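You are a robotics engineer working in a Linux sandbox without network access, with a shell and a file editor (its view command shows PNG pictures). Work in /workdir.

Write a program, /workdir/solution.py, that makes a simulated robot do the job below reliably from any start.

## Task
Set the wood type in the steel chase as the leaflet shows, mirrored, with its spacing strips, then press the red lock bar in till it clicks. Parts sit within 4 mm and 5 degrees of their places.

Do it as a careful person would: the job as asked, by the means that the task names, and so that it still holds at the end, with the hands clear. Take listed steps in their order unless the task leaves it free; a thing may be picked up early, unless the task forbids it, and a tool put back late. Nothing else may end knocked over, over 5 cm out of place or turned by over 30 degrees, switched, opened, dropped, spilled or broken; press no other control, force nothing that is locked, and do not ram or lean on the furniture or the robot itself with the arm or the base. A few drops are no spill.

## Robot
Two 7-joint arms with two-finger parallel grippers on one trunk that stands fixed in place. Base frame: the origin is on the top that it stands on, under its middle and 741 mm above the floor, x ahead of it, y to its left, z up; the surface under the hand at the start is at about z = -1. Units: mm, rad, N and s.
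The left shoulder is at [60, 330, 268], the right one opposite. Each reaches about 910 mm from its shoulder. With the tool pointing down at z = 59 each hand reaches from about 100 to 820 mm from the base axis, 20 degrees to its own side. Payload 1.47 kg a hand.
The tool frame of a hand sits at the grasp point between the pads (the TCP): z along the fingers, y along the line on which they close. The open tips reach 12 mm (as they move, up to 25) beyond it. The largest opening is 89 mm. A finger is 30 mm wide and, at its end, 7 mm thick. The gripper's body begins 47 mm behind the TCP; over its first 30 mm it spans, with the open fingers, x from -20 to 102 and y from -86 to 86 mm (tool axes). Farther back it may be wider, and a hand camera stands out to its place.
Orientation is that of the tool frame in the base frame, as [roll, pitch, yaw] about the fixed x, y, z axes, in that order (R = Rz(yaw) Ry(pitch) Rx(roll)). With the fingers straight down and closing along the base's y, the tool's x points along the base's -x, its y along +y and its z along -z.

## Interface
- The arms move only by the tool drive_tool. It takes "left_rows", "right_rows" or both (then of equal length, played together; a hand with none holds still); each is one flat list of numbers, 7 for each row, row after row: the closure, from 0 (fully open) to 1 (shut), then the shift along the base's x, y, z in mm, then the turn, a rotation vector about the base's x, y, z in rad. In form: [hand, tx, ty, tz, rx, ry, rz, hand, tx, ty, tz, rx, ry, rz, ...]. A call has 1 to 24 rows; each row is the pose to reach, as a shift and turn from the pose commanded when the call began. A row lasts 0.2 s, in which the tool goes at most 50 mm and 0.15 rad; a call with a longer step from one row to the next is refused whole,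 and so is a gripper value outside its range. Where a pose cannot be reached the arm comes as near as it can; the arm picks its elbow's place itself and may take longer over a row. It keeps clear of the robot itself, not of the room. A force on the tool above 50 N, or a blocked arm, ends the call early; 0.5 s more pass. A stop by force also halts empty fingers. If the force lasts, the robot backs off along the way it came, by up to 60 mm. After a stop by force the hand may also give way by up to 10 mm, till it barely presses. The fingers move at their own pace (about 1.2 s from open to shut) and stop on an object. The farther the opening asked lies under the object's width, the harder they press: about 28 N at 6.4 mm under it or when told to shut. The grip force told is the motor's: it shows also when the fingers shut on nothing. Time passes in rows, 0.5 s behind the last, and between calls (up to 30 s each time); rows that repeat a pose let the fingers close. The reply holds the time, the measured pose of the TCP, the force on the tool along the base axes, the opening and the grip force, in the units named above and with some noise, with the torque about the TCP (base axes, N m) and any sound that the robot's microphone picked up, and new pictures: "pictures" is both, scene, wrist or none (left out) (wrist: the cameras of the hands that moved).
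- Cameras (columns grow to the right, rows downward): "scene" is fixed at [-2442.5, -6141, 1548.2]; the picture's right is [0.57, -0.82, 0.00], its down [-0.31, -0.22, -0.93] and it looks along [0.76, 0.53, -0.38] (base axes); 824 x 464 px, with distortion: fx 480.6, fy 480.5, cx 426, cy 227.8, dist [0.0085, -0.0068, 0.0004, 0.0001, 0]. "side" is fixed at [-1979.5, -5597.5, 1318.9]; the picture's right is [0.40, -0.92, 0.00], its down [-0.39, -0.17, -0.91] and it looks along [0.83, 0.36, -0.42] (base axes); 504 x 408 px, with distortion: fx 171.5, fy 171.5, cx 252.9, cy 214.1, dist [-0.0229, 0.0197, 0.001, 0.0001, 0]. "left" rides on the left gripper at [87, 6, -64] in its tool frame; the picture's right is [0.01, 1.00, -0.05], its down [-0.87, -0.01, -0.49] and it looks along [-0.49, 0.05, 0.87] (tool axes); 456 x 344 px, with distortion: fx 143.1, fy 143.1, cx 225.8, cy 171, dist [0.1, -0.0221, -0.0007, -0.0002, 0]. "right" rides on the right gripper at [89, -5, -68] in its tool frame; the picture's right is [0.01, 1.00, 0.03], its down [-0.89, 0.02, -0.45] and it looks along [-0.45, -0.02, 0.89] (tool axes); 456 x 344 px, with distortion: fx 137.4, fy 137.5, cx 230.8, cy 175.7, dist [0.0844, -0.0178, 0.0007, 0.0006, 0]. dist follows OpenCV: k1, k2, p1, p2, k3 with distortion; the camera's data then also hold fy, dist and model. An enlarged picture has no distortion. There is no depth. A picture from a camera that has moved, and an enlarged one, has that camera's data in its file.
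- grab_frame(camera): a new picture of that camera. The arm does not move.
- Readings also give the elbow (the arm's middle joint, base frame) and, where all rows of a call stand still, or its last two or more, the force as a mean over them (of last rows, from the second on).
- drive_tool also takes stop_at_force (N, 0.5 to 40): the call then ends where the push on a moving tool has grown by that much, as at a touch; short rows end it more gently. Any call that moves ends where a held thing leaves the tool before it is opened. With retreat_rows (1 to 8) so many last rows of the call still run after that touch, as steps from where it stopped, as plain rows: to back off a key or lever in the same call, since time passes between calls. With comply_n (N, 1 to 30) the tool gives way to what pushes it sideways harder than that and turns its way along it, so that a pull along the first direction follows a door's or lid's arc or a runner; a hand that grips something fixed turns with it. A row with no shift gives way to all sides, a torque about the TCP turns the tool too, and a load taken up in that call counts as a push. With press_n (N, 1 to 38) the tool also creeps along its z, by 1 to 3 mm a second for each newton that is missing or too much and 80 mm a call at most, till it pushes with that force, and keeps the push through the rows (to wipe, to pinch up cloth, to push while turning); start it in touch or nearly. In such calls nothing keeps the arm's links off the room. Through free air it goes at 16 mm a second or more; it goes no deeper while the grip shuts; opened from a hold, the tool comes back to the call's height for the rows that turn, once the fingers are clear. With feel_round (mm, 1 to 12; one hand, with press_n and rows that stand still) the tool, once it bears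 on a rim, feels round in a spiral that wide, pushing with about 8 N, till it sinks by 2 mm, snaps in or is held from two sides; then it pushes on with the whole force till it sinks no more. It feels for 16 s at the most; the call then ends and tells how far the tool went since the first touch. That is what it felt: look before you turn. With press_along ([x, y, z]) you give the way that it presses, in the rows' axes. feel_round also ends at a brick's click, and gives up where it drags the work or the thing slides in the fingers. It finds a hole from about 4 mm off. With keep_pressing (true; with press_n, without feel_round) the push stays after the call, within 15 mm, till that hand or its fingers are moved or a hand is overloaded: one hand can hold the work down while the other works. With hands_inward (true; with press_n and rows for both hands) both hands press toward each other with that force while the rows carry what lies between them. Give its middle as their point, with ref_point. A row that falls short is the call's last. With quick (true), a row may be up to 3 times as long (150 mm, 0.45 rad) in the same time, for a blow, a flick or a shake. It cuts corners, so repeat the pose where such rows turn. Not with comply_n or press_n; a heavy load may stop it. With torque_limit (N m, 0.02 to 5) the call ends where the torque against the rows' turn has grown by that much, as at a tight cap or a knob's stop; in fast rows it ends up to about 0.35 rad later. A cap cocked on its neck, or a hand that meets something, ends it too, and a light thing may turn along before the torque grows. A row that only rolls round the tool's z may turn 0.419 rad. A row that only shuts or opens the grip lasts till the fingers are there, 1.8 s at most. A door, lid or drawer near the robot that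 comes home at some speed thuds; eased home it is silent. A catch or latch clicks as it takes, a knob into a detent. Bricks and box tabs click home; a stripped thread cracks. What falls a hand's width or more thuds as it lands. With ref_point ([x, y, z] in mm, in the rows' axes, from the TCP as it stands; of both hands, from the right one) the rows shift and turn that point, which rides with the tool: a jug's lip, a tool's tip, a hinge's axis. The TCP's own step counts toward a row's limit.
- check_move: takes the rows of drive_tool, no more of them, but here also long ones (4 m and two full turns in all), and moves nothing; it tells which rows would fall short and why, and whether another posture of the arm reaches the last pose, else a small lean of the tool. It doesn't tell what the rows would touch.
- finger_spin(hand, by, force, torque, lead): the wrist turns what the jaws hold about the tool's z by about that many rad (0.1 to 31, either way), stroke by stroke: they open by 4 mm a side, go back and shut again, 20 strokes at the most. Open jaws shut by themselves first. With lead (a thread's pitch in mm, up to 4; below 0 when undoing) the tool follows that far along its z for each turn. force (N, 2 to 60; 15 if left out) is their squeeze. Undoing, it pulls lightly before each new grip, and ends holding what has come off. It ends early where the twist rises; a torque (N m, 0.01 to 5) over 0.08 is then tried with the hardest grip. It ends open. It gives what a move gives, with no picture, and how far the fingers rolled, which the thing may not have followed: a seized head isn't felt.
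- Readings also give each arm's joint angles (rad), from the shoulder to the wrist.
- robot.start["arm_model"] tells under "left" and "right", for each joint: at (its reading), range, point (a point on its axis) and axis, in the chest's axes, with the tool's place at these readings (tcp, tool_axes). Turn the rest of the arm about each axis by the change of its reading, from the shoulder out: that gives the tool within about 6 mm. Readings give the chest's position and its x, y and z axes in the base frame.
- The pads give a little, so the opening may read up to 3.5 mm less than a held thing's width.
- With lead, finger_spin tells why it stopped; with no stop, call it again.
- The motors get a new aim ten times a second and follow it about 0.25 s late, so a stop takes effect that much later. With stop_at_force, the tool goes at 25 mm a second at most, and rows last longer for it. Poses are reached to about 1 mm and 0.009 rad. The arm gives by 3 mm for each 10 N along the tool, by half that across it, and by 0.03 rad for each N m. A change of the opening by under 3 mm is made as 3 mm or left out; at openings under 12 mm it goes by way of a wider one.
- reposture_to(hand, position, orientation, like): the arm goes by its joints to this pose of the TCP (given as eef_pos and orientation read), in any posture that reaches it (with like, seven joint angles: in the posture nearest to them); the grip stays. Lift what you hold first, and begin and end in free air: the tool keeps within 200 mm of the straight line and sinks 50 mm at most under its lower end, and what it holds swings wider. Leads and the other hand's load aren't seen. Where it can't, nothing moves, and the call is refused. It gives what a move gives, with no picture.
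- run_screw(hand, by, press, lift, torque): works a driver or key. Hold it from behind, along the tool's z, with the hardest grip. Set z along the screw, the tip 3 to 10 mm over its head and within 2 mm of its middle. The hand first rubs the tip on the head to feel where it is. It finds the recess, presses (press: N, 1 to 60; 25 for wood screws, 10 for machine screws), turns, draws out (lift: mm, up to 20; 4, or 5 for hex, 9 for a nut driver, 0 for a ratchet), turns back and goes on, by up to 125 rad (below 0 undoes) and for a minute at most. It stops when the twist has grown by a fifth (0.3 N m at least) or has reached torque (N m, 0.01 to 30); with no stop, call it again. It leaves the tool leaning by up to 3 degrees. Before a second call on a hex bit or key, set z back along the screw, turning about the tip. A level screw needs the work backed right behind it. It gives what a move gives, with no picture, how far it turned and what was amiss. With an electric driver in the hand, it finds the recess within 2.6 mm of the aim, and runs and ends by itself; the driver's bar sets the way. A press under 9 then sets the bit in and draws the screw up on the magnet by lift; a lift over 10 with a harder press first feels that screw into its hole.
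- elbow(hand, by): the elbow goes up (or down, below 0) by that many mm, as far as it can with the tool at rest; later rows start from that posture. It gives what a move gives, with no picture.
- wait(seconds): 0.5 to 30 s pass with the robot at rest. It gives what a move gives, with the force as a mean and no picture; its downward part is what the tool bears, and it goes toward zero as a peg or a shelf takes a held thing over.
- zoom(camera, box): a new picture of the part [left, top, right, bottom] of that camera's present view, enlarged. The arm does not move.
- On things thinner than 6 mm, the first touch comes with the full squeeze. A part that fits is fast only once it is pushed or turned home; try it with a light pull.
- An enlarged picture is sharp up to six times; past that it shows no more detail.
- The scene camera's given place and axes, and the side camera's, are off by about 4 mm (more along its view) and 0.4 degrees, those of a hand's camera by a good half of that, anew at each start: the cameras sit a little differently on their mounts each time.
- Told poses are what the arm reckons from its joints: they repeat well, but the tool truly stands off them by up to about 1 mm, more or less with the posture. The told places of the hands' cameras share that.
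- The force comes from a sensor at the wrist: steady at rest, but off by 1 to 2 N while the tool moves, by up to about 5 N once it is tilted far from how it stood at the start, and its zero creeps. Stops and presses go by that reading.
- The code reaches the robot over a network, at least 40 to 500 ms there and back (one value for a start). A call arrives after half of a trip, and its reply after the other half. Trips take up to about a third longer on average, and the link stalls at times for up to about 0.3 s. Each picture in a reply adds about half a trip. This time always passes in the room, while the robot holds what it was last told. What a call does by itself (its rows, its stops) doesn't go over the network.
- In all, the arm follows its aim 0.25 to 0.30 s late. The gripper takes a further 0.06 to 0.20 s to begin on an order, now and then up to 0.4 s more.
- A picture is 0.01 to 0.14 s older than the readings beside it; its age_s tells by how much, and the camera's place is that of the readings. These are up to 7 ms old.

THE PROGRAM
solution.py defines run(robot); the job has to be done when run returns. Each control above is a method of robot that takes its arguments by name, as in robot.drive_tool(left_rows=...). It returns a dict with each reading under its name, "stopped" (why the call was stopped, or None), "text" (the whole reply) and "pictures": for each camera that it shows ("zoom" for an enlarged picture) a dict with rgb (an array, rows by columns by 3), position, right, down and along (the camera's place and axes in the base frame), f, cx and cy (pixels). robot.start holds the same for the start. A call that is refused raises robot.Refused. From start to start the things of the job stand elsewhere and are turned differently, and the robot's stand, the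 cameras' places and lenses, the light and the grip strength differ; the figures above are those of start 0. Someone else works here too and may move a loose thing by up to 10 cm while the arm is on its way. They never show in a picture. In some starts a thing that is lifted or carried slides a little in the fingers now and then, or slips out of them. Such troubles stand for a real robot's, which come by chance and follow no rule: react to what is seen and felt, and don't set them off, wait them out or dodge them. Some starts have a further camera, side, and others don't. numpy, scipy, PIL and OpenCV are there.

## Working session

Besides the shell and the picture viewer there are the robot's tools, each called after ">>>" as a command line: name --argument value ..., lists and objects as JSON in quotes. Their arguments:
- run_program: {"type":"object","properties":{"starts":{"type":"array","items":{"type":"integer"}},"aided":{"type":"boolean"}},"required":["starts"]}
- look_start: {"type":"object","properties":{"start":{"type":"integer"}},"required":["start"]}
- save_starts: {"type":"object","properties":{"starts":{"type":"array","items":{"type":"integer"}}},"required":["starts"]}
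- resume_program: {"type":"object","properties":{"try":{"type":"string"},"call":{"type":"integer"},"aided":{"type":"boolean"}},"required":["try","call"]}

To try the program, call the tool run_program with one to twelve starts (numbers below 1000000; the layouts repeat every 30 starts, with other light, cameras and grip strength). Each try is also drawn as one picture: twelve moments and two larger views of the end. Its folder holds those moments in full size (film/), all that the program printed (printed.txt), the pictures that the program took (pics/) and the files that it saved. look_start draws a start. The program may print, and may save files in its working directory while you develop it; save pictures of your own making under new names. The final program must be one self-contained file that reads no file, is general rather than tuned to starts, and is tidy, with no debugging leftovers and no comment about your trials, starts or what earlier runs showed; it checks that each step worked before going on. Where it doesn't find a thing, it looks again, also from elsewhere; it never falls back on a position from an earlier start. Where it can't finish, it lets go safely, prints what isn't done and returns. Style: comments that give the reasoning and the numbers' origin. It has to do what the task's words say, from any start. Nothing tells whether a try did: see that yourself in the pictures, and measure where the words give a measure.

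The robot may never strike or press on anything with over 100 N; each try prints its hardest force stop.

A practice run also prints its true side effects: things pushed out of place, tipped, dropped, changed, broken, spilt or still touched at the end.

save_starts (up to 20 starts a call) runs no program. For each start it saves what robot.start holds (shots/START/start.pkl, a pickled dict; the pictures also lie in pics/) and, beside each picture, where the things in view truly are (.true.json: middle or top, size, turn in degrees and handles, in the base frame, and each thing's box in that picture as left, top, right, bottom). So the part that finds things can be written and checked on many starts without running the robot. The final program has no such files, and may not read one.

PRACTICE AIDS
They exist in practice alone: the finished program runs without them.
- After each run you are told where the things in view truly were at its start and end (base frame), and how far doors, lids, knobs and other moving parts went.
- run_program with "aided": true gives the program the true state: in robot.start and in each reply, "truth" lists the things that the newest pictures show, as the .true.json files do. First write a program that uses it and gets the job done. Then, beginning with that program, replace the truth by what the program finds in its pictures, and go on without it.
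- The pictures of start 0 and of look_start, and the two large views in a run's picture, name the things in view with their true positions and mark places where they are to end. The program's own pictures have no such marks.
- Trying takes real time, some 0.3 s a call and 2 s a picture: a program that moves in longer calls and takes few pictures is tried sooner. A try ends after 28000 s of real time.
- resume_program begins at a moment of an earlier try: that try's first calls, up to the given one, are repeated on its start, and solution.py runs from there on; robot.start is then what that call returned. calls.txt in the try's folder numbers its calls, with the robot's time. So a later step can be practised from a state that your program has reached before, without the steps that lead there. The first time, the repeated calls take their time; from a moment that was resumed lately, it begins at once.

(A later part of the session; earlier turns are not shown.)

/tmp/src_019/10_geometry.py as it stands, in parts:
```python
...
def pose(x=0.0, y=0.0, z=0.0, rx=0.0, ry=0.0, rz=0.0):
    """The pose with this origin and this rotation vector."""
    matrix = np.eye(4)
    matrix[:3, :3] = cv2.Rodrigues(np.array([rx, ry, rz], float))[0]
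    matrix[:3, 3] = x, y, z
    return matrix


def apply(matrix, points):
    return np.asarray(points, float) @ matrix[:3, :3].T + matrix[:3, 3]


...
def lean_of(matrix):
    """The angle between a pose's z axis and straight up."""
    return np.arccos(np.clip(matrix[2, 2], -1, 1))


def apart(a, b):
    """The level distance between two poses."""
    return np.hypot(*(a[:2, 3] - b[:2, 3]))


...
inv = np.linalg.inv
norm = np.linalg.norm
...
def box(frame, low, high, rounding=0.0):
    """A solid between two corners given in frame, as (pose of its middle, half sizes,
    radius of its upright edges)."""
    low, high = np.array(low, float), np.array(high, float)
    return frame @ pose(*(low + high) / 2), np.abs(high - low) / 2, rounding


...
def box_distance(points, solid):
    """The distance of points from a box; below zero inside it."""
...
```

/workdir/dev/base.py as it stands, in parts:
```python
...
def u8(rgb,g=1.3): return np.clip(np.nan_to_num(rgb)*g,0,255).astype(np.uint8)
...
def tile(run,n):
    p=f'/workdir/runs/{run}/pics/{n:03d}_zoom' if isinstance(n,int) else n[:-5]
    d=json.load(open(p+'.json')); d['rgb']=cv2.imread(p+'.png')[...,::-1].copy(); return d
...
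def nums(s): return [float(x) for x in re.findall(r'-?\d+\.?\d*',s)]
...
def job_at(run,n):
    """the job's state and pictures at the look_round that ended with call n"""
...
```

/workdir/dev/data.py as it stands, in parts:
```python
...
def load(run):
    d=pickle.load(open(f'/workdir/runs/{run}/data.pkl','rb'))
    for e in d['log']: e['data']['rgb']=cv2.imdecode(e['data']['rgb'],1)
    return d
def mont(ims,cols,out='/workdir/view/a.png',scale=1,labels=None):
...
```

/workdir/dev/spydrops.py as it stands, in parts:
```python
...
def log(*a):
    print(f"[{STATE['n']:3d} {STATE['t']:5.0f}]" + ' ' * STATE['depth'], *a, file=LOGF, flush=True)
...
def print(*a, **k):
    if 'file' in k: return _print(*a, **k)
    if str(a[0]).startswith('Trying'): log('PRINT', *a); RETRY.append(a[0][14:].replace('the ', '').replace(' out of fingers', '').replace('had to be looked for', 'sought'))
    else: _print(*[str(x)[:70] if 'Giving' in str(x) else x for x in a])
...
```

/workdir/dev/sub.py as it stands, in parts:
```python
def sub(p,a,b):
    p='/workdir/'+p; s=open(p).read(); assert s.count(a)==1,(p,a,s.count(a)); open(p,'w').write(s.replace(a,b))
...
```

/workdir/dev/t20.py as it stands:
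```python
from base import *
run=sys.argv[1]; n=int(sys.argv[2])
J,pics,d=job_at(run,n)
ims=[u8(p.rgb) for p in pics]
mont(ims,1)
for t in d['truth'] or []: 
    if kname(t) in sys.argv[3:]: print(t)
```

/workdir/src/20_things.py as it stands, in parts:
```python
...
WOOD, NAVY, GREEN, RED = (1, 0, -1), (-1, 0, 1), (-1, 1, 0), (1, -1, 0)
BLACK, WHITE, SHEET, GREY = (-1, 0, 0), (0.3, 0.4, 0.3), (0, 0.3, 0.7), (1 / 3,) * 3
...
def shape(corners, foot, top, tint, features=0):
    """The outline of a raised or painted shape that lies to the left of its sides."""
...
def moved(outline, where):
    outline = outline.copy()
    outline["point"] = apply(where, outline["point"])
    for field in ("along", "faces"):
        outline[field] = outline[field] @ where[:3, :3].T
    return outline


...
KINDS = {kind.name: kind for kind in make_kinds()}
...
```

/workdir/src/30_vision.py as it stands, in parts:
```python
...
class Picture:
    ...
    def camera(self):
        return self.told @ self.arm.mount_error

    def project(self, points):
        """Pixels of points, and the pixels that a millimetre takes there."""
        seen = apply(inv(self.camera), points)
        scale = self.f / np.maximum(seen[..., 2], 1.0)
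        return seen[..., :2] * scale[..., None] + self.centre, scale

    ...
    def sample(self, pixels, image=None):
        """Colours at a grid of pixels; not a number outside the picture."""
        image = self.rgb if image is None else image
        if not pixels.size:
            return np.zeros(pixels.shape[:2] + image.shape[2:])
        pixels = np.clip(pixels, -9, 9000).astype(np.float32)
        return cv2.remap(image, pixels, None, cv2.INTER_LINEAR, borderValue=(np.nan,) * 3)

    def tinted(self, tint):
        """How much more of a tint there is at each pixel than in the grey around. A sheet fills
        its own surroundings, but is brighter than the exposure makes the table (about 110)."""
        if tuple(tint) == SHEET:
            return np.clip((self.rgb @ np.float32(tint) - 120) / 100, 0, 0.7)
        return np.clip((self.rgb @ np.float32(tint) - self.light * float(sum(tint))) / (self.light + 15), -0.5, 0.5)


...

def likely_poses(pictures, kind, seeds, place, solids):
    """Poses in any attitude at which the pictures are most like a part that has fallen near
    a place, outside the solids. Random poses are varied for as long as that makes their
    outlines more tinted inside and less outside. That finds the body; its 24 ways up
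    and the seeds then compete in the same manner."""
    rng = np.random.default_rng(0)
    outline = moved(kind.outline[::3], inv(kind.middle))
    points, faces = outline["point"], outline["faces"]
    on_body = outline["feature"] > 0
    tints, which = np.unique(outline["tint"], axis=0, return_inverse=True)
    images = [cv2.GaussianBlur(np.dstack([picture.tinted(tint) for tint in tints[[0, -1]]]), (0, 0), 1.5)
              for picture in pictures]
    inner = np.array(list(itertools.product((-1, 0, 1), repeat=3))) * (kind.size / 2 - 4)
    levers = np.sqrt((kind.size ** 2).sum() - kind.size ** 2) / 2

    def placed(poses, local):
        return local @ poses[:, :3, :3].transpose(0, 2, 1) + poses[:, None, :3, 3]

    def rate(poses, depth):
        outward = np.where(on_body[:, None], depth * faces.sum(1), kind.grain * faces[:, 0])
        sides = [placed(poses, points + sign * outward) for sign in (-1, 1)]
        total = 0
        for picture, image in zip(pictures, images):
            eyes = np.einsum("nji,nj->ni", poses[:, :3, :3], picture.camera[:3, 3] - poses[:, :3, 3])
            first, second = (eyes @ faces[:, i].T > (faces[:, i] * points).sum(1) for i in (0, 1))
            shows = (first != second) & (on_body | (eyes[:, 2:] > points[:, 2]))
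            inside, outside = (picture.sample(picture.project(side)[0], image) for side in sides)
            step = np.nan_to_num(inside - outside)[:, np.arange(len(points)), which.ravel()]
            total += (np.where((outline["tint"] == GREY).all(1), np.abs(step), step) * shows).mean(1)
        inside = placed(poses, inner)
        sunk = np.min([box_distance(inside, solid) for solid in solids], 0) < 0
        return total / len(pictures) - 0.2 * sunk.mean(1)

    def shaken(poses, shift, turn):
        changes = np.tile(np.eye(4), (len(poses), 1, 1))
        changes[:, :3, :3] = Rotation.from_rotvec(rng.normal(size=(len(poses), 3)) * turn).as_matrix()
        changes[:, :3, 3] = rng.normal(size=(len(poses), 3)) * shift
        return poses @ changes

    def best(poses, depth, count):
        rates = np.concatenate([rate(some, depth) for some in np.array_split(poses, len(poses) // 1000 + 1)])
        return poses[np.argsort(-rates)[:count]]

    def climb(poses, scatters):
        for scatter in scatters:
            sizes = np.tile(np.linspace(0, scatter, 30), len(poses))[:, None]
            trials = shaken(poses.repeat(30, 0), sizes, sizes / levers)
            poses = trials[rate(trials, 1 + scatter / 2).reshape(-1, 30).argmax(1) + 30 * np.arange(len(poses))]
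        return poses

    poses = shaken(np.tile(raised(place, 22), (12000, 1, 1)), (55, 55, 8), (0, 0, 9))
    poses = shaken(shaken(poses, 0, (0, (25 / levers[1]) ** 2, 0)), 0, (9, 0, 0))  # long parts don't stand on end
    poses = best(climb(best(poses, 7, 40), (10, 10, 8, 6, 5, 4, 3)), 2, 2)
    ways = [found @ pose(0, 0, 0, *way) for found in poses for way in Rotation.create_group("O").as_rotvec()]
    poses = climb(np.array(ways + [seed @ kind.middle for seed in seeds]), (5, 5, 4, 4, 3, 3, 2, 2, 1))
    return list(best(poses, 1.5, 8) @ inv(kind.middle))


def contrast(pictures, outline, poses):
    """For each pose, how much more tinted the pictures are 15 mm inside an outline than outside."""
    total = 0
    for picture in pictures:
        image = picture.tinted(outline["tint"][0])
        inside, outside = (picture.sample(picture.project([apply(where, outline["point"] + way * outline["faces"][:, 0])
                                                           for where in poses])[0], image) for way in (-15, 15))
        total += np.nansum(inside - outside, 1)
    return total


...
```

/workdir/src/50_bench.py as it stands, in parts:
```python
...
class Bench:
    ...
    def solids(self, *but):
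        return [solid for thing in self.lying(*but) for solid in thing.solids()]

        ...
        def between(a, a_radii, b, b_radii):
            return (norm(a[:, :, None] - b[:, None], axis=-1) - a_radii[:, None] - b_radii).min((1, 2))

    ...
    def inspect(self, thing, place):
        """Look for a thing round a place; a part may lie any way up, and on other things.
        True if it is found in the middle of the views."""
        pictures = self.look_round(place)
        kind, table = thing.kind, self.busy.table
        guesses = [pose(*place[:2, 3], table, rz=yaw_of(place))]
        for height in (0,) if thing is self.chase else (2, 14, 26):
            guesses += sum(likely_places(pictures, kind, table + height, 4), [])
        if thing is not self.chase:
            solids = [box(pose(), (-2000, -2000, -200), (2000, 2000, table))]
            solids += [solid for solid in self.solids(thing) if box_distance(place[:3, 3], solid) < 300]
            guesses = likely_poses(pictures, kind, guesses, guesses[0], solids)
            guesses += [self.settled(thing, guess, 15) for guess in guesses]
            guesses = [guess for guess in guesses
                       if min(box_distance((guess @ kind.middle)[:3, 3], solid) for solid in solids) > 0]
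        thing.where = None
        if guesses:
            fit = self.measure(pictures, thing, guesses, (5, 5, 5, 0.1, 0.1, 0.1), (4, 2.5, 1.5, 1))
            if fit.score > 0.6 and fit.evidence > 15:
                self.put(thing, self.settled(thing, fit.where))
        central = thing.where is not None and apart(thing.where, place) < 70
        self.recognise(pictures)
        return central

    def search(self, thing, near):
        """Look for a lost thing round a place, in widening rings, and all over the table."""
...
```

```bash
cd /workdir/dev && python t20.py 020_start16 277 U; cat data.py | head -40
```

```text
{'name': 'wood letter u', 'centre': [234.0, -110.0, 12.0], 'size': [30.0, 42.0, 23.0], 'yaw': -167.0, 'tilt': 90, 'foot_top_z': [-3.0, 27.0]}
import pickle,cv2,numpy as np,json
def load(run):
    d=pickle.load(open(f'/workdir/runs/{run}/data.pkl','rb'))
    for e in d['log']: e['data']['rgb']=cv2.imdecode(e['data']['rgb'],1)
    return d
def mont(ims,cols,out='/workdir/view/a.png',scale=1,labels=None):
    ims=[cv2.resize(np.ascontiguousarray(i),None,fx=scale,fy=scale,interpolation=cv2.INTER_AREA if scale<1 else cv2.INTER_CUBIC) for i in ims]
    H=max(i.shape[0] for i in ims);W=max(i.shape[1] for i in ims)
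    M=np.zeros(((len(ims)+cols-1)//cols*H,cols*W,3),np.uint8)
    for k,i in enumerate(ims):
        if i.ndim==2: i=np.dstack([i]*3)
        i=np.ascontiguousarray(i)
        if labels: cv2.putText(i,str(labels[k]),(3,12),0,0.4,(255,255,0),1)
        M[k//cols*H:k//cols*H+i.shape[0],k%cols*W:k%cols*W+i.shape[1]]=i
    cv2.imwrite(out,M[...,::-1])
```

View /workdir/view/a.png

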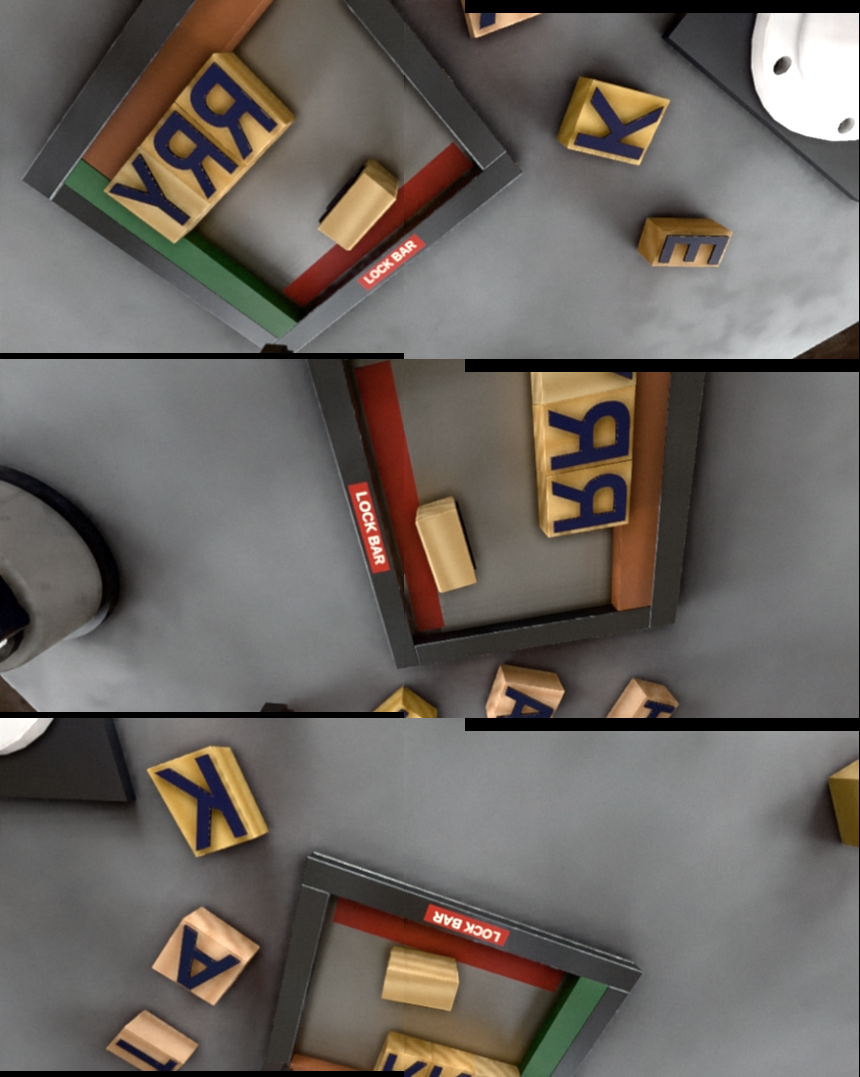

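```bash
cd /workdir/dev && cat > cases.py <<'EOF'
from base import *
import os
def all_cases():
    C=[]
    for f in sorted(glob.glob('/workdir/runs/*/log.txt')):
        run=f.split('/')[-2]
        if not glob.glob(f'/workdir/runs/{run}/round*.pkl'): continue
        groups=[[]]
        for l in open(f):
            if l[0]!='[': continue
            b=l[11:].strip()
            if b.startswith('search'): groups.append([])
            m=re.match(r'inspected (.*?) (True|False) (.*)',b)
            if m:
                n=int(l[1:].split()[0]); rest=m.group(3); w=None
                sc=float(re.search(r'score (\S+)',rest).group(1)); ev=int(re.search(r'ev (\S+)',rest).group(1))
                if not rest.startswith('NONE'):
                    v=nums(rest); w=pose(*v[:3],*np.array(v[3:6])/1000)
                groups[-1].append((n,m.group(1),w,sc,ev))
        for g in groups:
            good=[x for x in g if x[2] is not None and x[3]>.8 and x[4]>70]
            for n,name,w,sc,ev in g:
                if not os.path.exists(f'/workdir/runs/{run}/round{n}.pkl') or name=='chase': continue
                d=pickle.load(open(f'/workdir/runs/{run}/round{n}.pkl','rb'))
                t=max(good,key=lambda x:x[4])[2] if good else None
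                C.append((run,n,name,t,d['place'],w))
    return C
def centre(name,w): return (w@KINDS[name].middle)[:3,3]
if __name__=='__main__':
    for run,n,name,t,place,w in all_cases():
        print(run,n,name,'-' if t is None else f'{centre(name,t)} lean {lean_of(t):.2f} off {apart(t,place):.0f}', 'found' if w is not None else 'MISSED')
EOF
python cases.py | awk '{k=$1" "$3" "$4; if ($4=="-" && seen[k]++>1) next; print}' | head -150
```

```text
018_start1 269 brown strip - MISSED
018_start1 326 brown strip - MISSED
018_start1 335 brown strip - found
018_start1 344 brown strip - found
018_start1 353 brown strip - found
018_start1 362 brown strip - found
018_start1 371 brown strip - found
018_start1 380 brown strip - found
018_start1 389 brown strip - found
018_start1 398 brown strip - found
018_start1 407 brown strip - found
018_start1 416 brown strip - found
018_start1 425 brown strip - found
018_start1 434 brown strip - found
018_start1 443 brown strip - found
018_start1 452 brown strip - found
018_start1 461 brown strip - found
018_start1 470 brown strip - found
018_start1 479 brown strip - found
018_start1 488 brown strip - found
018_start1 497 brown strip - found
018_start1 506 brown strip - found
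018_start1 515 brown strip - found
018_start1 524 brown strip - found
018_start1 533 brown strip - found
018_start1 542 brown strip - found
018_start1 551 brown strip - found
018_start1 560 brown strip - found
018_start1 569 brown strip - found
018_start2 179 R [ 361.04 -117.29    2.84] lean 0.00 off 11 found
018_start2 323 star [308.12 210.43   3.14] lean 0.00 off 27 found
018_start5 143 brown strip [222.86  75.05  18.62] lean 0.17 off 79 found
018_start5 152 brown strip [222.86  75.05  18.62] lean 0.17 off 0 found
018_start7 215 R [117.59 133.58   9.64] lean 0.00 off 11 found
018_start7 338 brown strip - found
018_start7 347 brown strip - found
018_start7 356 brown strip - found
018_start7 365 brown strip - found
018_start7 374 brown strip - found
018_start7 383 brown strip - found
018_start7 392 brown strip - found
018_start7 401 brown strip - found
018_start7 410 brown strip - found
018_start7 419 brown strip - found
018_start7 428 brown strip - found
018_start7 437 brown strip - found
018_start7 446 brown strip - found
018_start7 455 brown strip - found
018_start7 464 brown strip - found
018_start7 473 brown strip - found
018_start7 482 brown strip [368.18 142.66   8.54] lean 0.00 off 5 found
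018_start7 491 brown strip - found
018_start7 500 brown strip - found
018_start7 509 brown strip - found
018_start7 518 brown strip - found
018_start7 527 brown strip - found
018_start7 536 brown strip - found
018_start7 545 brown strip [368.1  142.88   8.54] lean 0.00 off 1 found
018_start7 554 brown strip - found
018_start7 563 brown strip - found
018_start7 572 brown strip [368.25 142.79   8.54] lean 0.00 off 3 found
018_start8 100 green strip [377.13 424.43  -2.06] lean 0.00 off 83 found
018_start8 109 green strip [377.13 424.43  -2.06] lean 0.00 off 0 found
018_start8 329 brown strip [273.46 453.8   -2.06] lean 0.00 off 24 found
018_start8 372 star [242.96 -73.29   3.44] lean 0.00 off 32 found
018_start8 502 lock bar [ 320.02 -300.14    2.74] lean 0.00 off 1 found
019_start0 209 U [415.69  -0.13  11.04] lean 0.00 off 60 found
019_start0 225 U [415.13  -0.03  11.04] lean 0.00 off 1 found
019_start0 274 C [ 310.53 -350.93    9.38] lean 3.13 off 79 found
019_start0 283 C [ 310.53 -350.93    9.38] lean 3.13 off 0 found
019_start0 292 C - found
019_start0 301 C - found
019_start0 319 C [ 310.36 -351.11    9.67] lean 3.14 off 4 found
019_start0 328 C [ 310.32 -350.89    9.25] lean 3.13 off 0 found
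019_start0 337 C [ 310.34 -351.07    9.42] lean 3.13 off 0 found
019_start0 346 C [ 310.4  -351.1     9.39] lean 3.13 off 0 found
019_start0 355 C [ 310.36 -350.93    9.23] lean 3.13 off 0 found
019_start0 364 C [ 310.37 -351.      9.26] lean 3.13 off 0 found
019_start0 391 C [ 310.2  -350.96    9.35] lean 3.13 off 3 found
019_start0 409 C [ 310.3  -350.95    9.38] lean 3.13 off 3 found
019_start0 436 C [ 310.31 -350.84    9.48] lean 3.14 off 3 found
019_start0 445 C [ 310.38 -350.86    9.39] lean 3.14 off 0 found
019_start0 454 C [ 310.33 -351.09    9.42] lean 3.13 off 0 found
019_start0 472 C [ 310.39 -351.      9.62] lean 3.14 off 3 found
019_start0 481 C [ 310.42 -351.2     9.49] lean 3.13 off 0 found
019_start0 499 C [ 310.46 -351.02    9.54] lean 3.13 off 3 found
019_start14 337 star [ 301.93 -126.01    3.44] lean 0.00 off 2 found
019_start14 528 W [368.29 340.66   3.44] lean 0.00 off 54 found
019_start21 194 R [-106.34  749.06    4.74] lean 0.00 off 88 found
019_start21 203 R [-106.34  749.06    4.74] lean 0.00 off 0 found
019_start21 245 R [128.3   46.98   4.74] lean 0.00 off 3 found
019_start21 547 lock bar [ 344.13 -146.93    3.84] lean 0.00 off 7 found
019_start22 187 R [ 40.77 -90.07  11.24] lean 0.00 off 5 found
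019_start22 245 R - found
019_start22 255 R - MISSED
019_start22 526 K [  82.69 -411.3    11.24] lean 0.00 off 0 found
019_start22 815 W - MISSED
019_start22 872 W - MISSED
019_start5 135 brown strip [501.85 590.61   2.64] lean 0.00 off 76 found
019_start5 144 brown strip [501.85 590.61   2.64] lean 0.00 off 2 found
019_start7 184 R [144.14 180.55   9.64] lean 0.00 off 59 found
020_start10 187 brown strip [176.45 516.92   2.54] lean 0.00 off 80 found
020_start10 196 brown strip [176.45 516.92   2.54] lean 0.00 off 0 found
020_start10 258 Y [205.66  75.34  24.76] lean 0.02 off 8 found
020_start10 345 U [347.29 109.8   28.79] lean 0.39 off 12 found
020_start10 429 star [236.14  90.57  12.02] lean 0.00 off 2 found
020_start10 492 E [362.55 182.92  24.5 ] lean 0.01 off 7 found
020_start10 528 E [457.59 436.58   8.54] lean 1.57 off 33 found
020_start10 610 W [217.84 340.26   8.04] lean 0.00 off 87 found
020_start10 619 W [217.84 340.26   8.04] lean 0.00 off 0 found
020_start11 123 green strip [297.45 102.62   1.05] lean 0.00 off 1 found
020_start11 146 brown strip [209.82 -47.32  12.75] lean 0.01 off 1 found
020_start11 331 brown strip [491.36 406.87  -3.16] lean 0.00 off 72 found
020_start11 340 brown strip [491.36 406.87  -3.16] lean 0.00 off 0 found
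020_start11 399 star - found
020_start11 411 star [261.85 -30.21  11.28] lean 2.54 off 11 found
020_start11 541 E [431.82 -49.     2.84] lean 1.57 off 99 found
020_start11 550 E [431.82 -49.     2.84] lean 1.57 off 1 found
020_start11 564 E [431.7  -48.9    2.84] lean 1.57 off 0 found
020_start11 719 lock bar [ 332.26 -289.88   20.75] lean 0.26 off 9 found
020_start12 101 green strip - found
020_start12 121 green strip - found
020_start12 146 green strip - found
020_start12 157 green strip - found
020_start12 168 green strip - found
020_start12 179 green strip - found
020_start12 190 green strip - found
020_start12 199 green strip - found
020_start12 212 green strip - found
020_start12 231 green strip - found
020_start12 242 green strip - found
020_start12 253 green strip - found
020_start12 264 green strip - found
020_start12 275 green strip - found
020_start12 286 green strip - found
020_start12 297 green strip - found
020_start12 308 green strip - found
020_start12 319 green strip - found
020_start12 330 green strip - found
020_start12 341 green strip - found
020_start12 361 green strip - found
020_start12 370 green strip - found
020_start12 383 green strip - found
020_start12 402 green strip - found
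020_start12 411 green strip - found
020_start12 424 green strip - found
020_start12 435 green strip - found
020_start12 452 green strip - found
020_start12 461 green strip - found
020_start12 474 green strip - found
```

```bash
cd /workdir/dev && python cases.py | grep -E "020_start(9|13|15|16|17)" | grep -v " - " | awk '$(NF-1)<130' | head -60; python t20.py 020_start17 697 E
```

```text
020_start13 99 green strip [410.7  388.85   1.74] lean 0.00 off 68 found
020_start13 271 C [333.87 329.14  29.17] lean 0.55 off 2 found
020_start13 314 brown strip [360.74 213.32  27.52] lean 0.29 off 30 MISSED
020_start13 374 brown strip [360.74 213.32  27.52] lean 0.29 off 120 found
020_start13 383 brown strip [360.74 213.32  27.52] lean 0.29 off 3 found
020_start13 509 E [375.74  40.8    7.24] lean 0.00 off 13 found
020_start16 141 brown strip [345.73 -42.48  15.53] lean 0.02 off 3 found
020_start16 188 Y [361.28 -39.2   21.17] lean 0.01 off 8 found
020_start16 241 R [214.08 -57.1   20.76] lean 0.01 off 2 found
020_start16 277 U [ 235.47 -110.6    11.28] lean 1.57 off 20 MISSED
020_start16 334 U [ 235.47 -110.6    11.28] lean 1.57 off 73 MISSED
020_start16 343 U [ 235.47 -110.6    11.28] lean 1.57 off 77 MISSED
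020_start16 352 U [ 235.47 -110.6    11.28] lean 1.57 off 100 MISSED
020_start16 361 U [ 235.47 -110.6    11.28] lean 1.57 off 110 found
020_start16 370 U [ 235.47 -110.6    11.28] lean 1.57 off 0 MISSED
020_start16 379 U [ 235.47 -110.6    11.28] lean 1.57 off 95 MISSED
020_start17 188 R [287.88  52.71  11.55] lean 3.14 off 55 found
020_start17 298 C [312.79 260.7    9.74] lean 1.57 off 26 found
020_start17 422 K [393.89  61.41  23.2 ] lean 0.01 off 7 found
020_start17 468 E [299.25   5.02  28.15] lean 1.08 off 10 MISSED
020_start17 524 E [299.25   5.02  28.15] lean 1.08 off 93 MISSED
020_start17 533 E [299.25   5.02  28.15] lean 1.08 off 82 MISSED
020_start17 542 E [299.25   5.02  28.15] lean 1.08 off 83 found
020_start17 551 E [299.25   5.02  28.15] lean 1.08 off 0 MISSED
020_start17 560 E [299.25   5.02  28.15] lean 1.08 off 94 MISSED
020_start17 569 E [299.25   5.02  28.15] lean 1.08 off 100 MISSED
020_start17 645 E [299.25   5.02  28.15] lean 1.08 off 90 found
020_start9 226 Y [478.71 104.21   8.64] lean 3.14 off 22 found
020_start9 346 U [332.78 164.76  36.68] lean 0.02 off 1 found
020_start9 510 E [412.71 114.13   9.14] lean 1.57 off 33 found
020_start9 563 E [ 333.94 -186.9     8.64] lean 3.14 off 65 found
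020_start9 661 lock bar [379.33 159.53  27.2 ] lean 0.29 off 12 found
{'name': 'wood letter e', 'centre': [306.0, 34.0, 11.0], 'size': [24.0, 42.0, 23.0], 'yaw': 168.0, 'tilt': 0, 'foot_top_z': [-1.0, 23.0]}
{'name': 'wood letter e', 'centre': [269.0, 60.0, 11.0], 'size': [24.0, 42.0, 23.0], 'yaw': -31.0, 'tilt': 90, 'foot_top_z': [-1.0, 23.0]}
```

View /workdir/view/a.png

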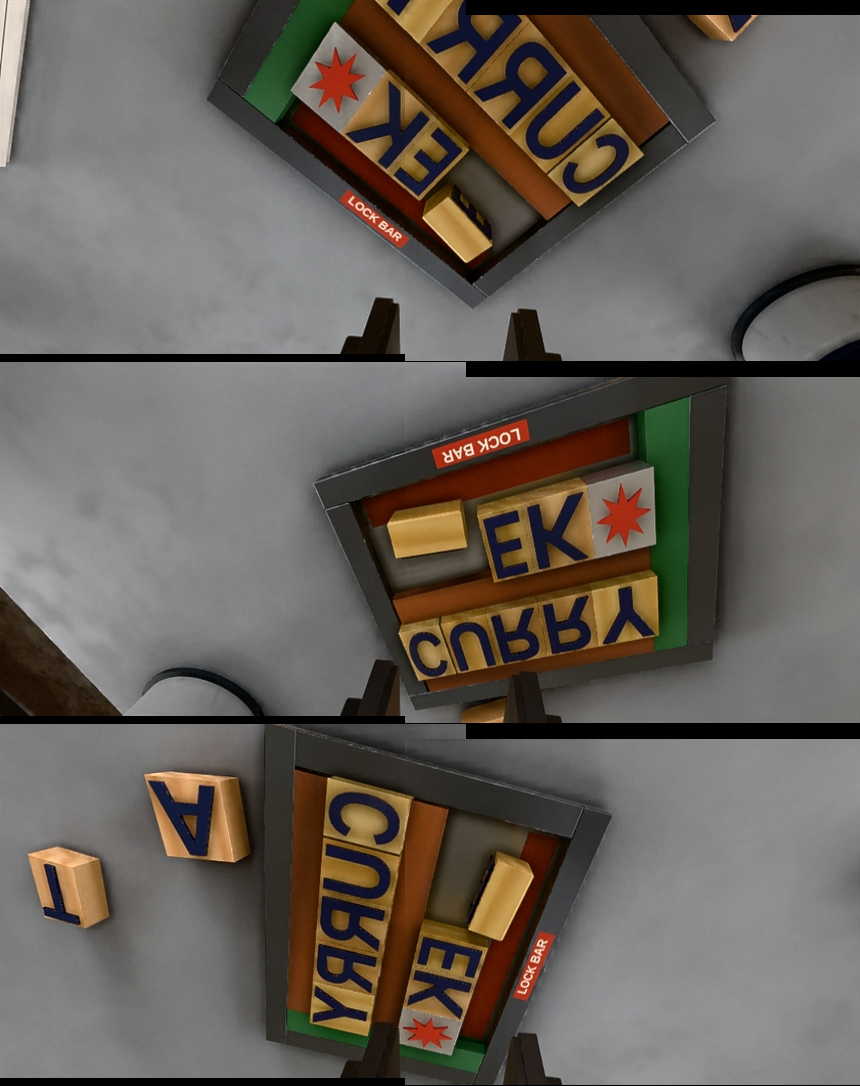

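```bash
cd /workdir/dev && cat > t28.py <<'EOF'
# replay inspections offline: t28.py [hard|all] [part k/n]
from cases import *
import time
def test_cases(which):
    C=[];seen={}
    for run,n,name,t,place,w in all_cases():
        c,lean=(None,0) if t is None else (centre(name,t),lean_of(t))
        if run=='020_start17' and n>=697: c,lean=np.array([269,60,11.]),1.57
        if run=='020_start11' and n==399: c,lean=np.array([261.85,-30.21,11.28]),2.54
        if c is None or norm(c[:2]-place[:2,3])>112: continue
        hard=w is None or norm(centre(name,w)-c)>4
        k=(run,name,tuple(np.round(c/15))); seen[k]=seen.get(k,0)+1
        if not hard and (seen[k]>2 or which=='hard'): continue
        C.append((run,n,name,c,lean,place,t))
    return C
def prepare(run,n,name,c):
    J,pics,d=job_at(run,n)
    L=[t for t in J.parts if t.name==name]
    th=min(L,key=lambda t:-1 if t.where is None else norm(centre(name,t.where)-c))
    J.look_round=lambda place:pics; J.recognise=lambda p:None
    return J,pics,th
if __name__=='__main__':
    k,m=map(int,(sys.argv[2] if len(sys.argv)>2 else '0/1').split('/'))
    ok=tot=0;T=0
    for run,n,name,c,lean,place,t in test_cases(sys.argv[1])[k::m]:
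        J,pics,th=prepare(run,n,name,c); th.where=None
        fits=[];old=J.measure; J.measure=lambda *a,**k:(fits.append(old(*a,**k)),fits[-1])[1]
        t0=time.process_time(); J.inspect(th,pose(*place[:3,3],rz=1)); dt=time.process_time()-t0; T+=dt
        f=fits[-1]; e=norm(centre(name,f.where)-c); l=lean_of(f.where)
        if name.endswith('strip'): l=min(l,np.pi-l)
        good=th.where is not None and e<4 and abs(l-lean)<.2; ok+=good; tot+=1
        if not good or '-v' in sys.argv: print('ok  ' if good else 'MISS' if th.where is None else 'WRONG',run,n,name,f'off {norm(c[:2]-place[:2,3]):.0f} lean {lean:.2f} got {l:.2f} err {e:.1f} score {f.score:.2f} ev {f.evidence} {dt:.1f}s',flush=True)
    print(ok,'of',tot,f'{T/tot:.1f}s each')
EOF
cat > par <<'EOF'
#!/bin/bash
# par script arg: runs two halves in parallel
export OMP_NUM_THREADS=1 OPENBLAS_NUM_THREADS=1 OPENCV_FOR_THREADS_NUM=1
python $1 $2 0/2 ${@:3} > /tmp/p0.txt 2>&1 &
python $1 $2 1/2 ${@:3} > /tmp/p1.txt 2>&1
wait; cat /tmp/p0.txt /tmp/p1.txt | sort -k2,3 | head -${H:-60}
EOF
chmod +x par; time ./par t28.py hard -v
```

```text
ok   020_start16 379 U off 93 lean 1.57 got 1.57 err 0.8 score 0.84 ev 136 2.3s
WRONG 020_start13 314 brown strip off 28 lean 0.29 got 0.05 err 16.1 score 0.61 ev 38 1.7s
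MISS 020_start16 277 U off 30 lean 1.57 got 0.36 err 72.5 score 0.38 ev -40 2.2s
MISS 020_start16 334 U off 62 lean 1.57 got 1.50 err 118.3 score 0.43 ev -22 2.2s
MISS 020_start16 343 U off 79 lean 1.57 got 0.38 err 112.3 score 0.36 ev -46 2.3s
MISS 020_start16 352 U off 112 lean 1.57 got 0.07 err 78.4 score 0.47 ev -4 2.3s
MISS 020_start16 370 U off 11 lean 1.57 got 0.42 err 80.6 score 0.38 ev -41 2.2s
MISS 020_start17 468 E off 19 lean 1.08 got 0.18 err 30.7 score 0.35 ev -70 2.3s
MISS 020_start17 524 E off 92 lean 1.08 got 1.15 err 16.2 score 0.48 ev -8 2.4s
MISS 020_start17 533 E off 72 lean 1.08 got 0.80 err 4.3 score 0.41 ev -68 2.7s
MISS 020_start17 551 E off 10 lean 1.08 got 0.05 err 29.7 score 0.36 ev -64 2.3s
MISS 020_start17 560 E off 103 lean 1.08 got 0.22 err 34.5 score 0.42 ev -60 2.4s
MISS 020_start17 569 E off 108 lean 1.08 got 0.20 err 56.3 score 0.31 ev -88 2.6s
MISS 020_start17 697 E off 23 lean 1.57 got 0.25 err 80.5 score 0.33 ev -74 2.4s
MISS 020_start17 754 E off 103 lean 1.57 got 0.11 err 91.3 score 0.42 ev -36 2.5s
WRONG 020_start17 763 E off 77 lean 1.57 got 0.03 err 74.7 score 0.61 ev 17 2.3s
WRONG 020_start17 772 E off 74 lean 1.57 got 0.01 err 45.6 score 0.96 ev 208 2.5s
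MISS 020_start17 781 E off 70 lean 1.57 got 0.21 err 40.3 score 0.46 ev -13 2.5s
MISS 020_start17 790 E off 95 lean 1.57 got 0.22 err 104.9 score 0.39 ev -38 2.3s
WRONG 020_start17 866 E off 109 lean 1.57 got 0.01 err 45.8 score 0.93 ev 304 2.6s
MISS 020_start17 885 E off 47 lean 1.57 got 0.25 err 52.7 score 0.38 ev -54 2.4s
MISS 020_start17 904 E off 35 lean 1.57 got 0.05 err 87.4 score 0.36 ev -61 2.7s
MISS 020_start17 954 E off 47 lean 1.57 got 0.20 err 92.3 score 0.36 ev -62 2.3s
0 of 11 2.4s each
1 of 12 2.3s each
real	0m30.066s
user	0m57.532s
sys	0m0.909s
```

```bash
cd /workdir/dev && cat > t29.py <<'EOF'
from base import *
ims=[]
for run,n,i in (('020_start16',277,0),('020_start17',468,0),('020_start17',468,1),('020_start17',697,0),('020_start13',314,1)):
    J,pics,d=job_at(run,n); p=pics[i]
    c=p.project(J.chase.where[:3,3])[0].astype(int); x=int(np.clip(c[0]-200,0,p.rgb.shape[1]-400))
    def g(a): return np.dstack([np.clip(np.nan_to_num(a)*160+100,0,255).astype(np.uint8)]*3)[:,x:x+400]
    r=p.rgb; L=p.light+15
    ims+=[u8(r)[:,x:x+400],g((r[...,0]-r[...,2])/L),g((np.minimum(r[...,0],r[...,1])-r[...,2])/L)]
mont(ims,3,scale=.8)
EOF
python t29.py
```

```text
(no output)
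```

View /workdir/view/a.png

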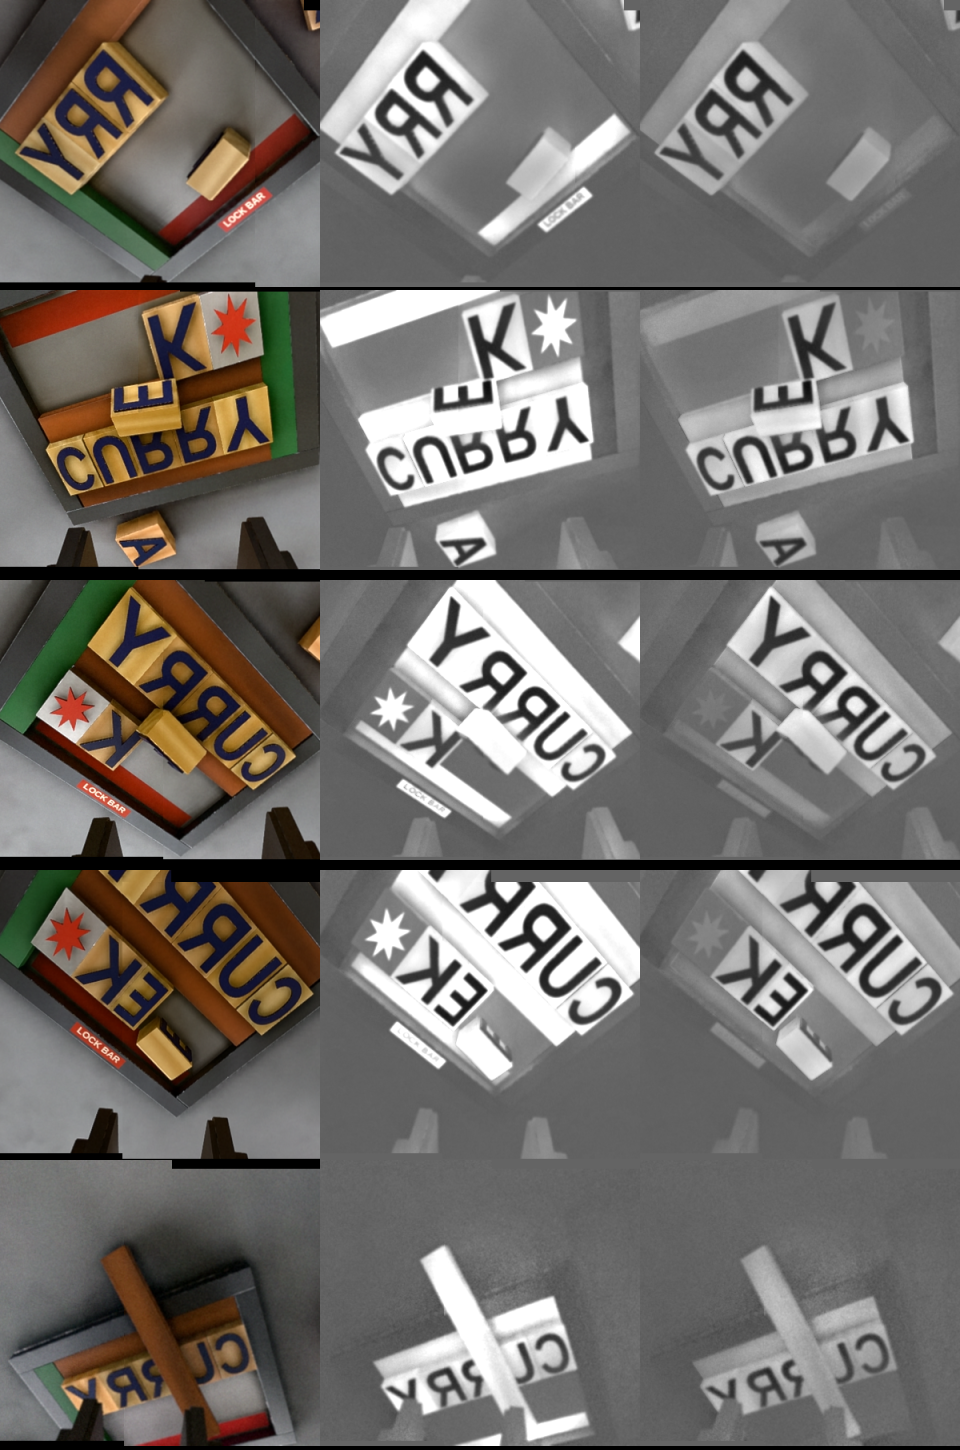

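```bash
cd /workdir/dev && cp ../src/30_vision.py /tmp/30_old.py && cp ../src/50_bench.py /tmp/50_old.py && cat > /tmp/e.py <<'EOF'
from sub import *
between('/workdir/src/30_vision.py','def likely_poses(','def contrast(','''def likely_poses(pictures, kind, seeds, place, solids):
    """Poses in any attitude at which the pictures are most like a part that has fallen onto the
    solids near a place. Random poses are varied for as long as that makes their outlines
    more tinted inside and less outside. That finds the body; its 24 ways up and the
    seeds then compete in the same manner."""
    rng = np.random.default_rng(0)
    outline = moved(kind.outline[::3], inv(kind.middle))
    points, faces = outline["point"], outline["faces"]
    on_body = outline["feature"] > 0
    tints, which = np.unique(outline["tint"], axis=0, return_inverse=True)
    images = [cv2.GaussianBlur(np.dstack([picture.tinted(tint).clip(-0.2 * abs(sum(tint)), 0.4) for tint in tints[[0, -1]]]), (0, 0), 1.5)
              for picture in pictures]
    inner = np.stack(np.meshgrid(*(np.linspace(-half, half, int(half / 8) + 2) for half in kind.size / 2 - 3)), -1).reshape(-1, 3)
    levers = np.sqrt((kind.size ** 2).sum() - kind.size ** 2) / 2
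    ways_up = np.array([pose(0, 0, 0, *way) for way in Rotation.create_group("O").as_rotvec()])
    corner = place[:2, 3] - 350
    heights = np.full((701, 701), place[2, 3], np.float32)
    for top in sorted((apply(frame, CUBE * half) for frame, half, _ in solids), key=lambda top: top[:, 2].max()):
        cv2.fillConvexPoly(heights, cv2.convexHull(np.int32(top[:, :2] - corner + 0.5)), top[:, 2].max())

    def placed(poses, local):
        return local @ poses[:, :3, :3].transpose(0, 2, 1) + poses[:, None, :3, 3]

    def sunk(poses):
        inside = placed(poses, inner)
        cells = np.int32(inside[..., :2] - corner + 0.5).clip(0, 700)
        return (heights[cells[..., 1], cells[..., 0]] - inside[..., 2]).max(1) + 3

    def rate(poses, depth):
        outward = np.where(on_body[:, None], depth * faces.sum(1), kind.grain * faces[:, 0])
        sides = [placed(poses, points + sign * outward) for sign in (-1, 1)]
        total = 0
        for picture, image in zip(pictures, images):
            eyes = np.einsum("nji,nj->ni", poses[:, :3, :3], picture.camera[:3, 3] - poses[:, :3, 3])
            first, second = (eyes @ faces[:, i].T > (faces[:, i] * points).sum(1) for i in (0, 1))
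            shows = (first != second) & (on_body | (eyes[:, 2:] > points[:, 2]))
            inside, outside = (picture.sample(picture.project(side)[0], image) for side in sides)
            step = (inside - outside)[:, np.arange(len(points)), which.ravel()]
            step = np.where((outline["tint"] == GREY).all(1), np.abs(step), step) - P["bias"] - P["fbias"] * ~on_body
            total += (np.nan_to_num(step) * shows * np.where(on_body, 1, P["face"] if depth < P["fd"] else 0)).mean(1)
        return total / len(pictures) - P["sunk"] * (np.abs(sunk(poses)) - 3).clip(0, P["most"])

    def shaken(poses, shift, turn):
        changes = np.tile(np.eye(4), (len(poses), 1, 1))
        changes[:, :3, :3] = Rotation.from_rotvec(rng.normal(size=(len(poses), 3)) * turn).as_matrix()
        changes[:, :3, 3] = rng.normal(size=(len(poses), 3)) * shift
        return poses @ changes

    def best(poses, depth, count, spacing):
        rates = np.concatenate([rate(some, depth) for some in np.array_split(poses, len(poses) // 1000 + 1)])
        chosen = []
        for _ in range(count):
            chosen.append(poses[rates.argmax()])
            rates[norm((poses - chosen[-1])[:, :3, 3], axis=1) <= spacing] -= 1
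        return np.array(chosen)

    def climb(poses, scatters):
        for scatter in scatters:
            sizes = np.tile(np.linspace(0, scatter, 30), len(poses))[:, None]
            trials = shaken(poses.repeat(30, 0), sizes, sizes / levers)
            poses = trials[rate(trials, 1 + scatter / 2).reshape(-1, 30).argmax(1) + 30 * np.arange(len(poses))]
        return poses

    count = P["n"]
    poses = shaken(np.tile(place, (count, 1, 1)), (55, 55, 0), (0, 0, 9))
    poses = poses @ rng.choice([way for way in ways_up if abs(way[2, 0]) * kind.size[0] < 50], count)
    poses = shaken(poses, 0, np.linspace(-15, 15, count).clip(0)[:, None] / levers)
    poses[:, 2, 3] += sunk(poses)
    poses = best(climb(best(poses, P["d0"], P["k0"], P["s0"]), P["c0"]), 2, P["k1"], P["s1"])
    poses = np.array([found @ way for found in poses for way in ways_up] + [seed @ kind.middle for seed in seeds])
    return list(best(climb(poses, (5, 5, 4, 4, 3, 3, 2, 2, 1)), 1.5, P["k2"], 0) @ inv(kind.middle))


import os
P = dict(bias=0.1, fbias=0, face=1, fd=9, sunk=0.003, most=15, n=20000, d0=6, k0=60, s0=5, c0=(8, 8, 6, 5, 4, 3), k1=4, s1=12, k2=10)
P.update(eval("dict(" + os.environ.get("P", "") + ")"))
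CUBE = np.array(list(itertools.product((-1, 1), repeat=3)))


''')
sub('/workdir/src/30_vision.py','''        return np.clip((self.rgb @ np.float32(tint) - self.light''','''        rgb = np.minimum(self.rgb, self.rgb[..., [1, 1, 2]]) if tuple(tint) == WOOD else self.rgb
        return np.clip((rgb @ np.float32(tint) - self.light''')
sub('/workdir/src/50_bench.py','''            solids = [box(pose(), (-2000, -2000, -200), (2000, 2000, table))]
            solids += [solid for solid in self.solids(thing) if box_distance(place[:3, 3], solid) < 300]
''','''            solids = [solid for solid in self.solids(thing) if solid[1][2] < 20]
''')
EOF
cat sub.py; PYTHONPATH=. python /tmp/e.py && grep -n "def contrast" ../src/30_vision.py && time ./par t28.py hard
```

```text
def sub(p,a,b):
    p='/workdir/'+p; s=open(p).read(); assert s.count(a)==1,(p,a,s.count(a)); open(p,'w').write(s.replace(a,b))
def between(p,a,z,b):
    p='/workdir/'+p; s=open(p).read(); assert s.count(a)==1,(p,a,s.count(a)); i=s.index(a); j=s.index(z,i) if z else len(s); open(p,'w').write(s[:i]+b+s[j:])Traceback (most recent call last):
  File "/tmp/e.py", line 2, in <module>
    between('/workdir/src/30_vision.py','def likely_poses(','def contrast(','''def likely_poses(pictures, kind, seeds, place, solids):
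    ~~~~~~~^^^^^^^^^^^^^^^^^^^^^^^^^^^^^^^^^^^^^^^^^^^^^^^^^^^^^^^^^^^^^^^^^^^^^^^^^^^^^^^^^^^^^^^^^^^^^^^^^^^^^^^^^^^^^^^^^^^^^^^^^^^
        """Poses in any attitude at which the pictures are most like a part that has fallen onto the
        ^^^^^^^^^^^^^^^^^^^^^^^^^^^^^^^^^^^^^^^^^^^^^^^^^^^^^^^^^^^^^^^^^^^^^^^^^^^^^^^^^^^^^^^^^^^^
    ...<76 lines>...
    
    
    ''')
    ^^^^
  File "/workdir/dev/sub.py", line 4, in between
    p='/workdir/'+p; s=open(p).read(); assert s.count(a)==1,(p,a,s.count(a)); i=s.index(a); j=s.index(z,i) if z else len(s); open(p,'w').write(s[:i]+b+s[j:])
                       ~~~~^^^
FileNotFoundError: [Errno 2] No such file or directory: '/workdir//workdir/src/30_vision.py'
```

```bash
cd /workdir/dev && sed -i "s#'/workdir/src#'src#" /tmp/e.py && PYTHONPATH=. python /tmp/e.py && time ./par t28.py hard
```

```text
MISS 020_start17 524 E off 92 lean 1.08 got 1.82 err 121.2 score 0.43 ev -9 2.4s
WRONG 020_start17 533 E off 72 lean 1.08 got 2.74 err 110.5 score 0.64 ev 20 2.7s
WRONG 020_start17 551 E off 10 lean 1.08 got 2.45 err 191.4 score 0.70 ev 16 2.3s
MISS 020_start17 560 E off 103 lean 1.08 got 2.44 err 205.2 score 0.43 ev -14 2.6s
WRONG 020_start17 569 E off 108 lean 1.08 got 2.04 err 2.5 score 0.85 ev 97 2.5s
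WRONG 020_start17 772 E off 74 lean 1.57 got 0.01 err 45.6 score 0.96 ev 208 2.6s
WRONG 020_start17 790 E off 95 lean 1.57 got 1.80 err 2.4 score 0.66 ev 38 2.5s
WRONG 020_start17 866 E off 109 lean 1.57 got 0.01 err 45.7 score 0.94 ev 299 2.6s
8 of 11 2.5s each
7 of 12 2.4s each
real	0m31.604s
user	0m58.666s
sys	0m1.657s
```

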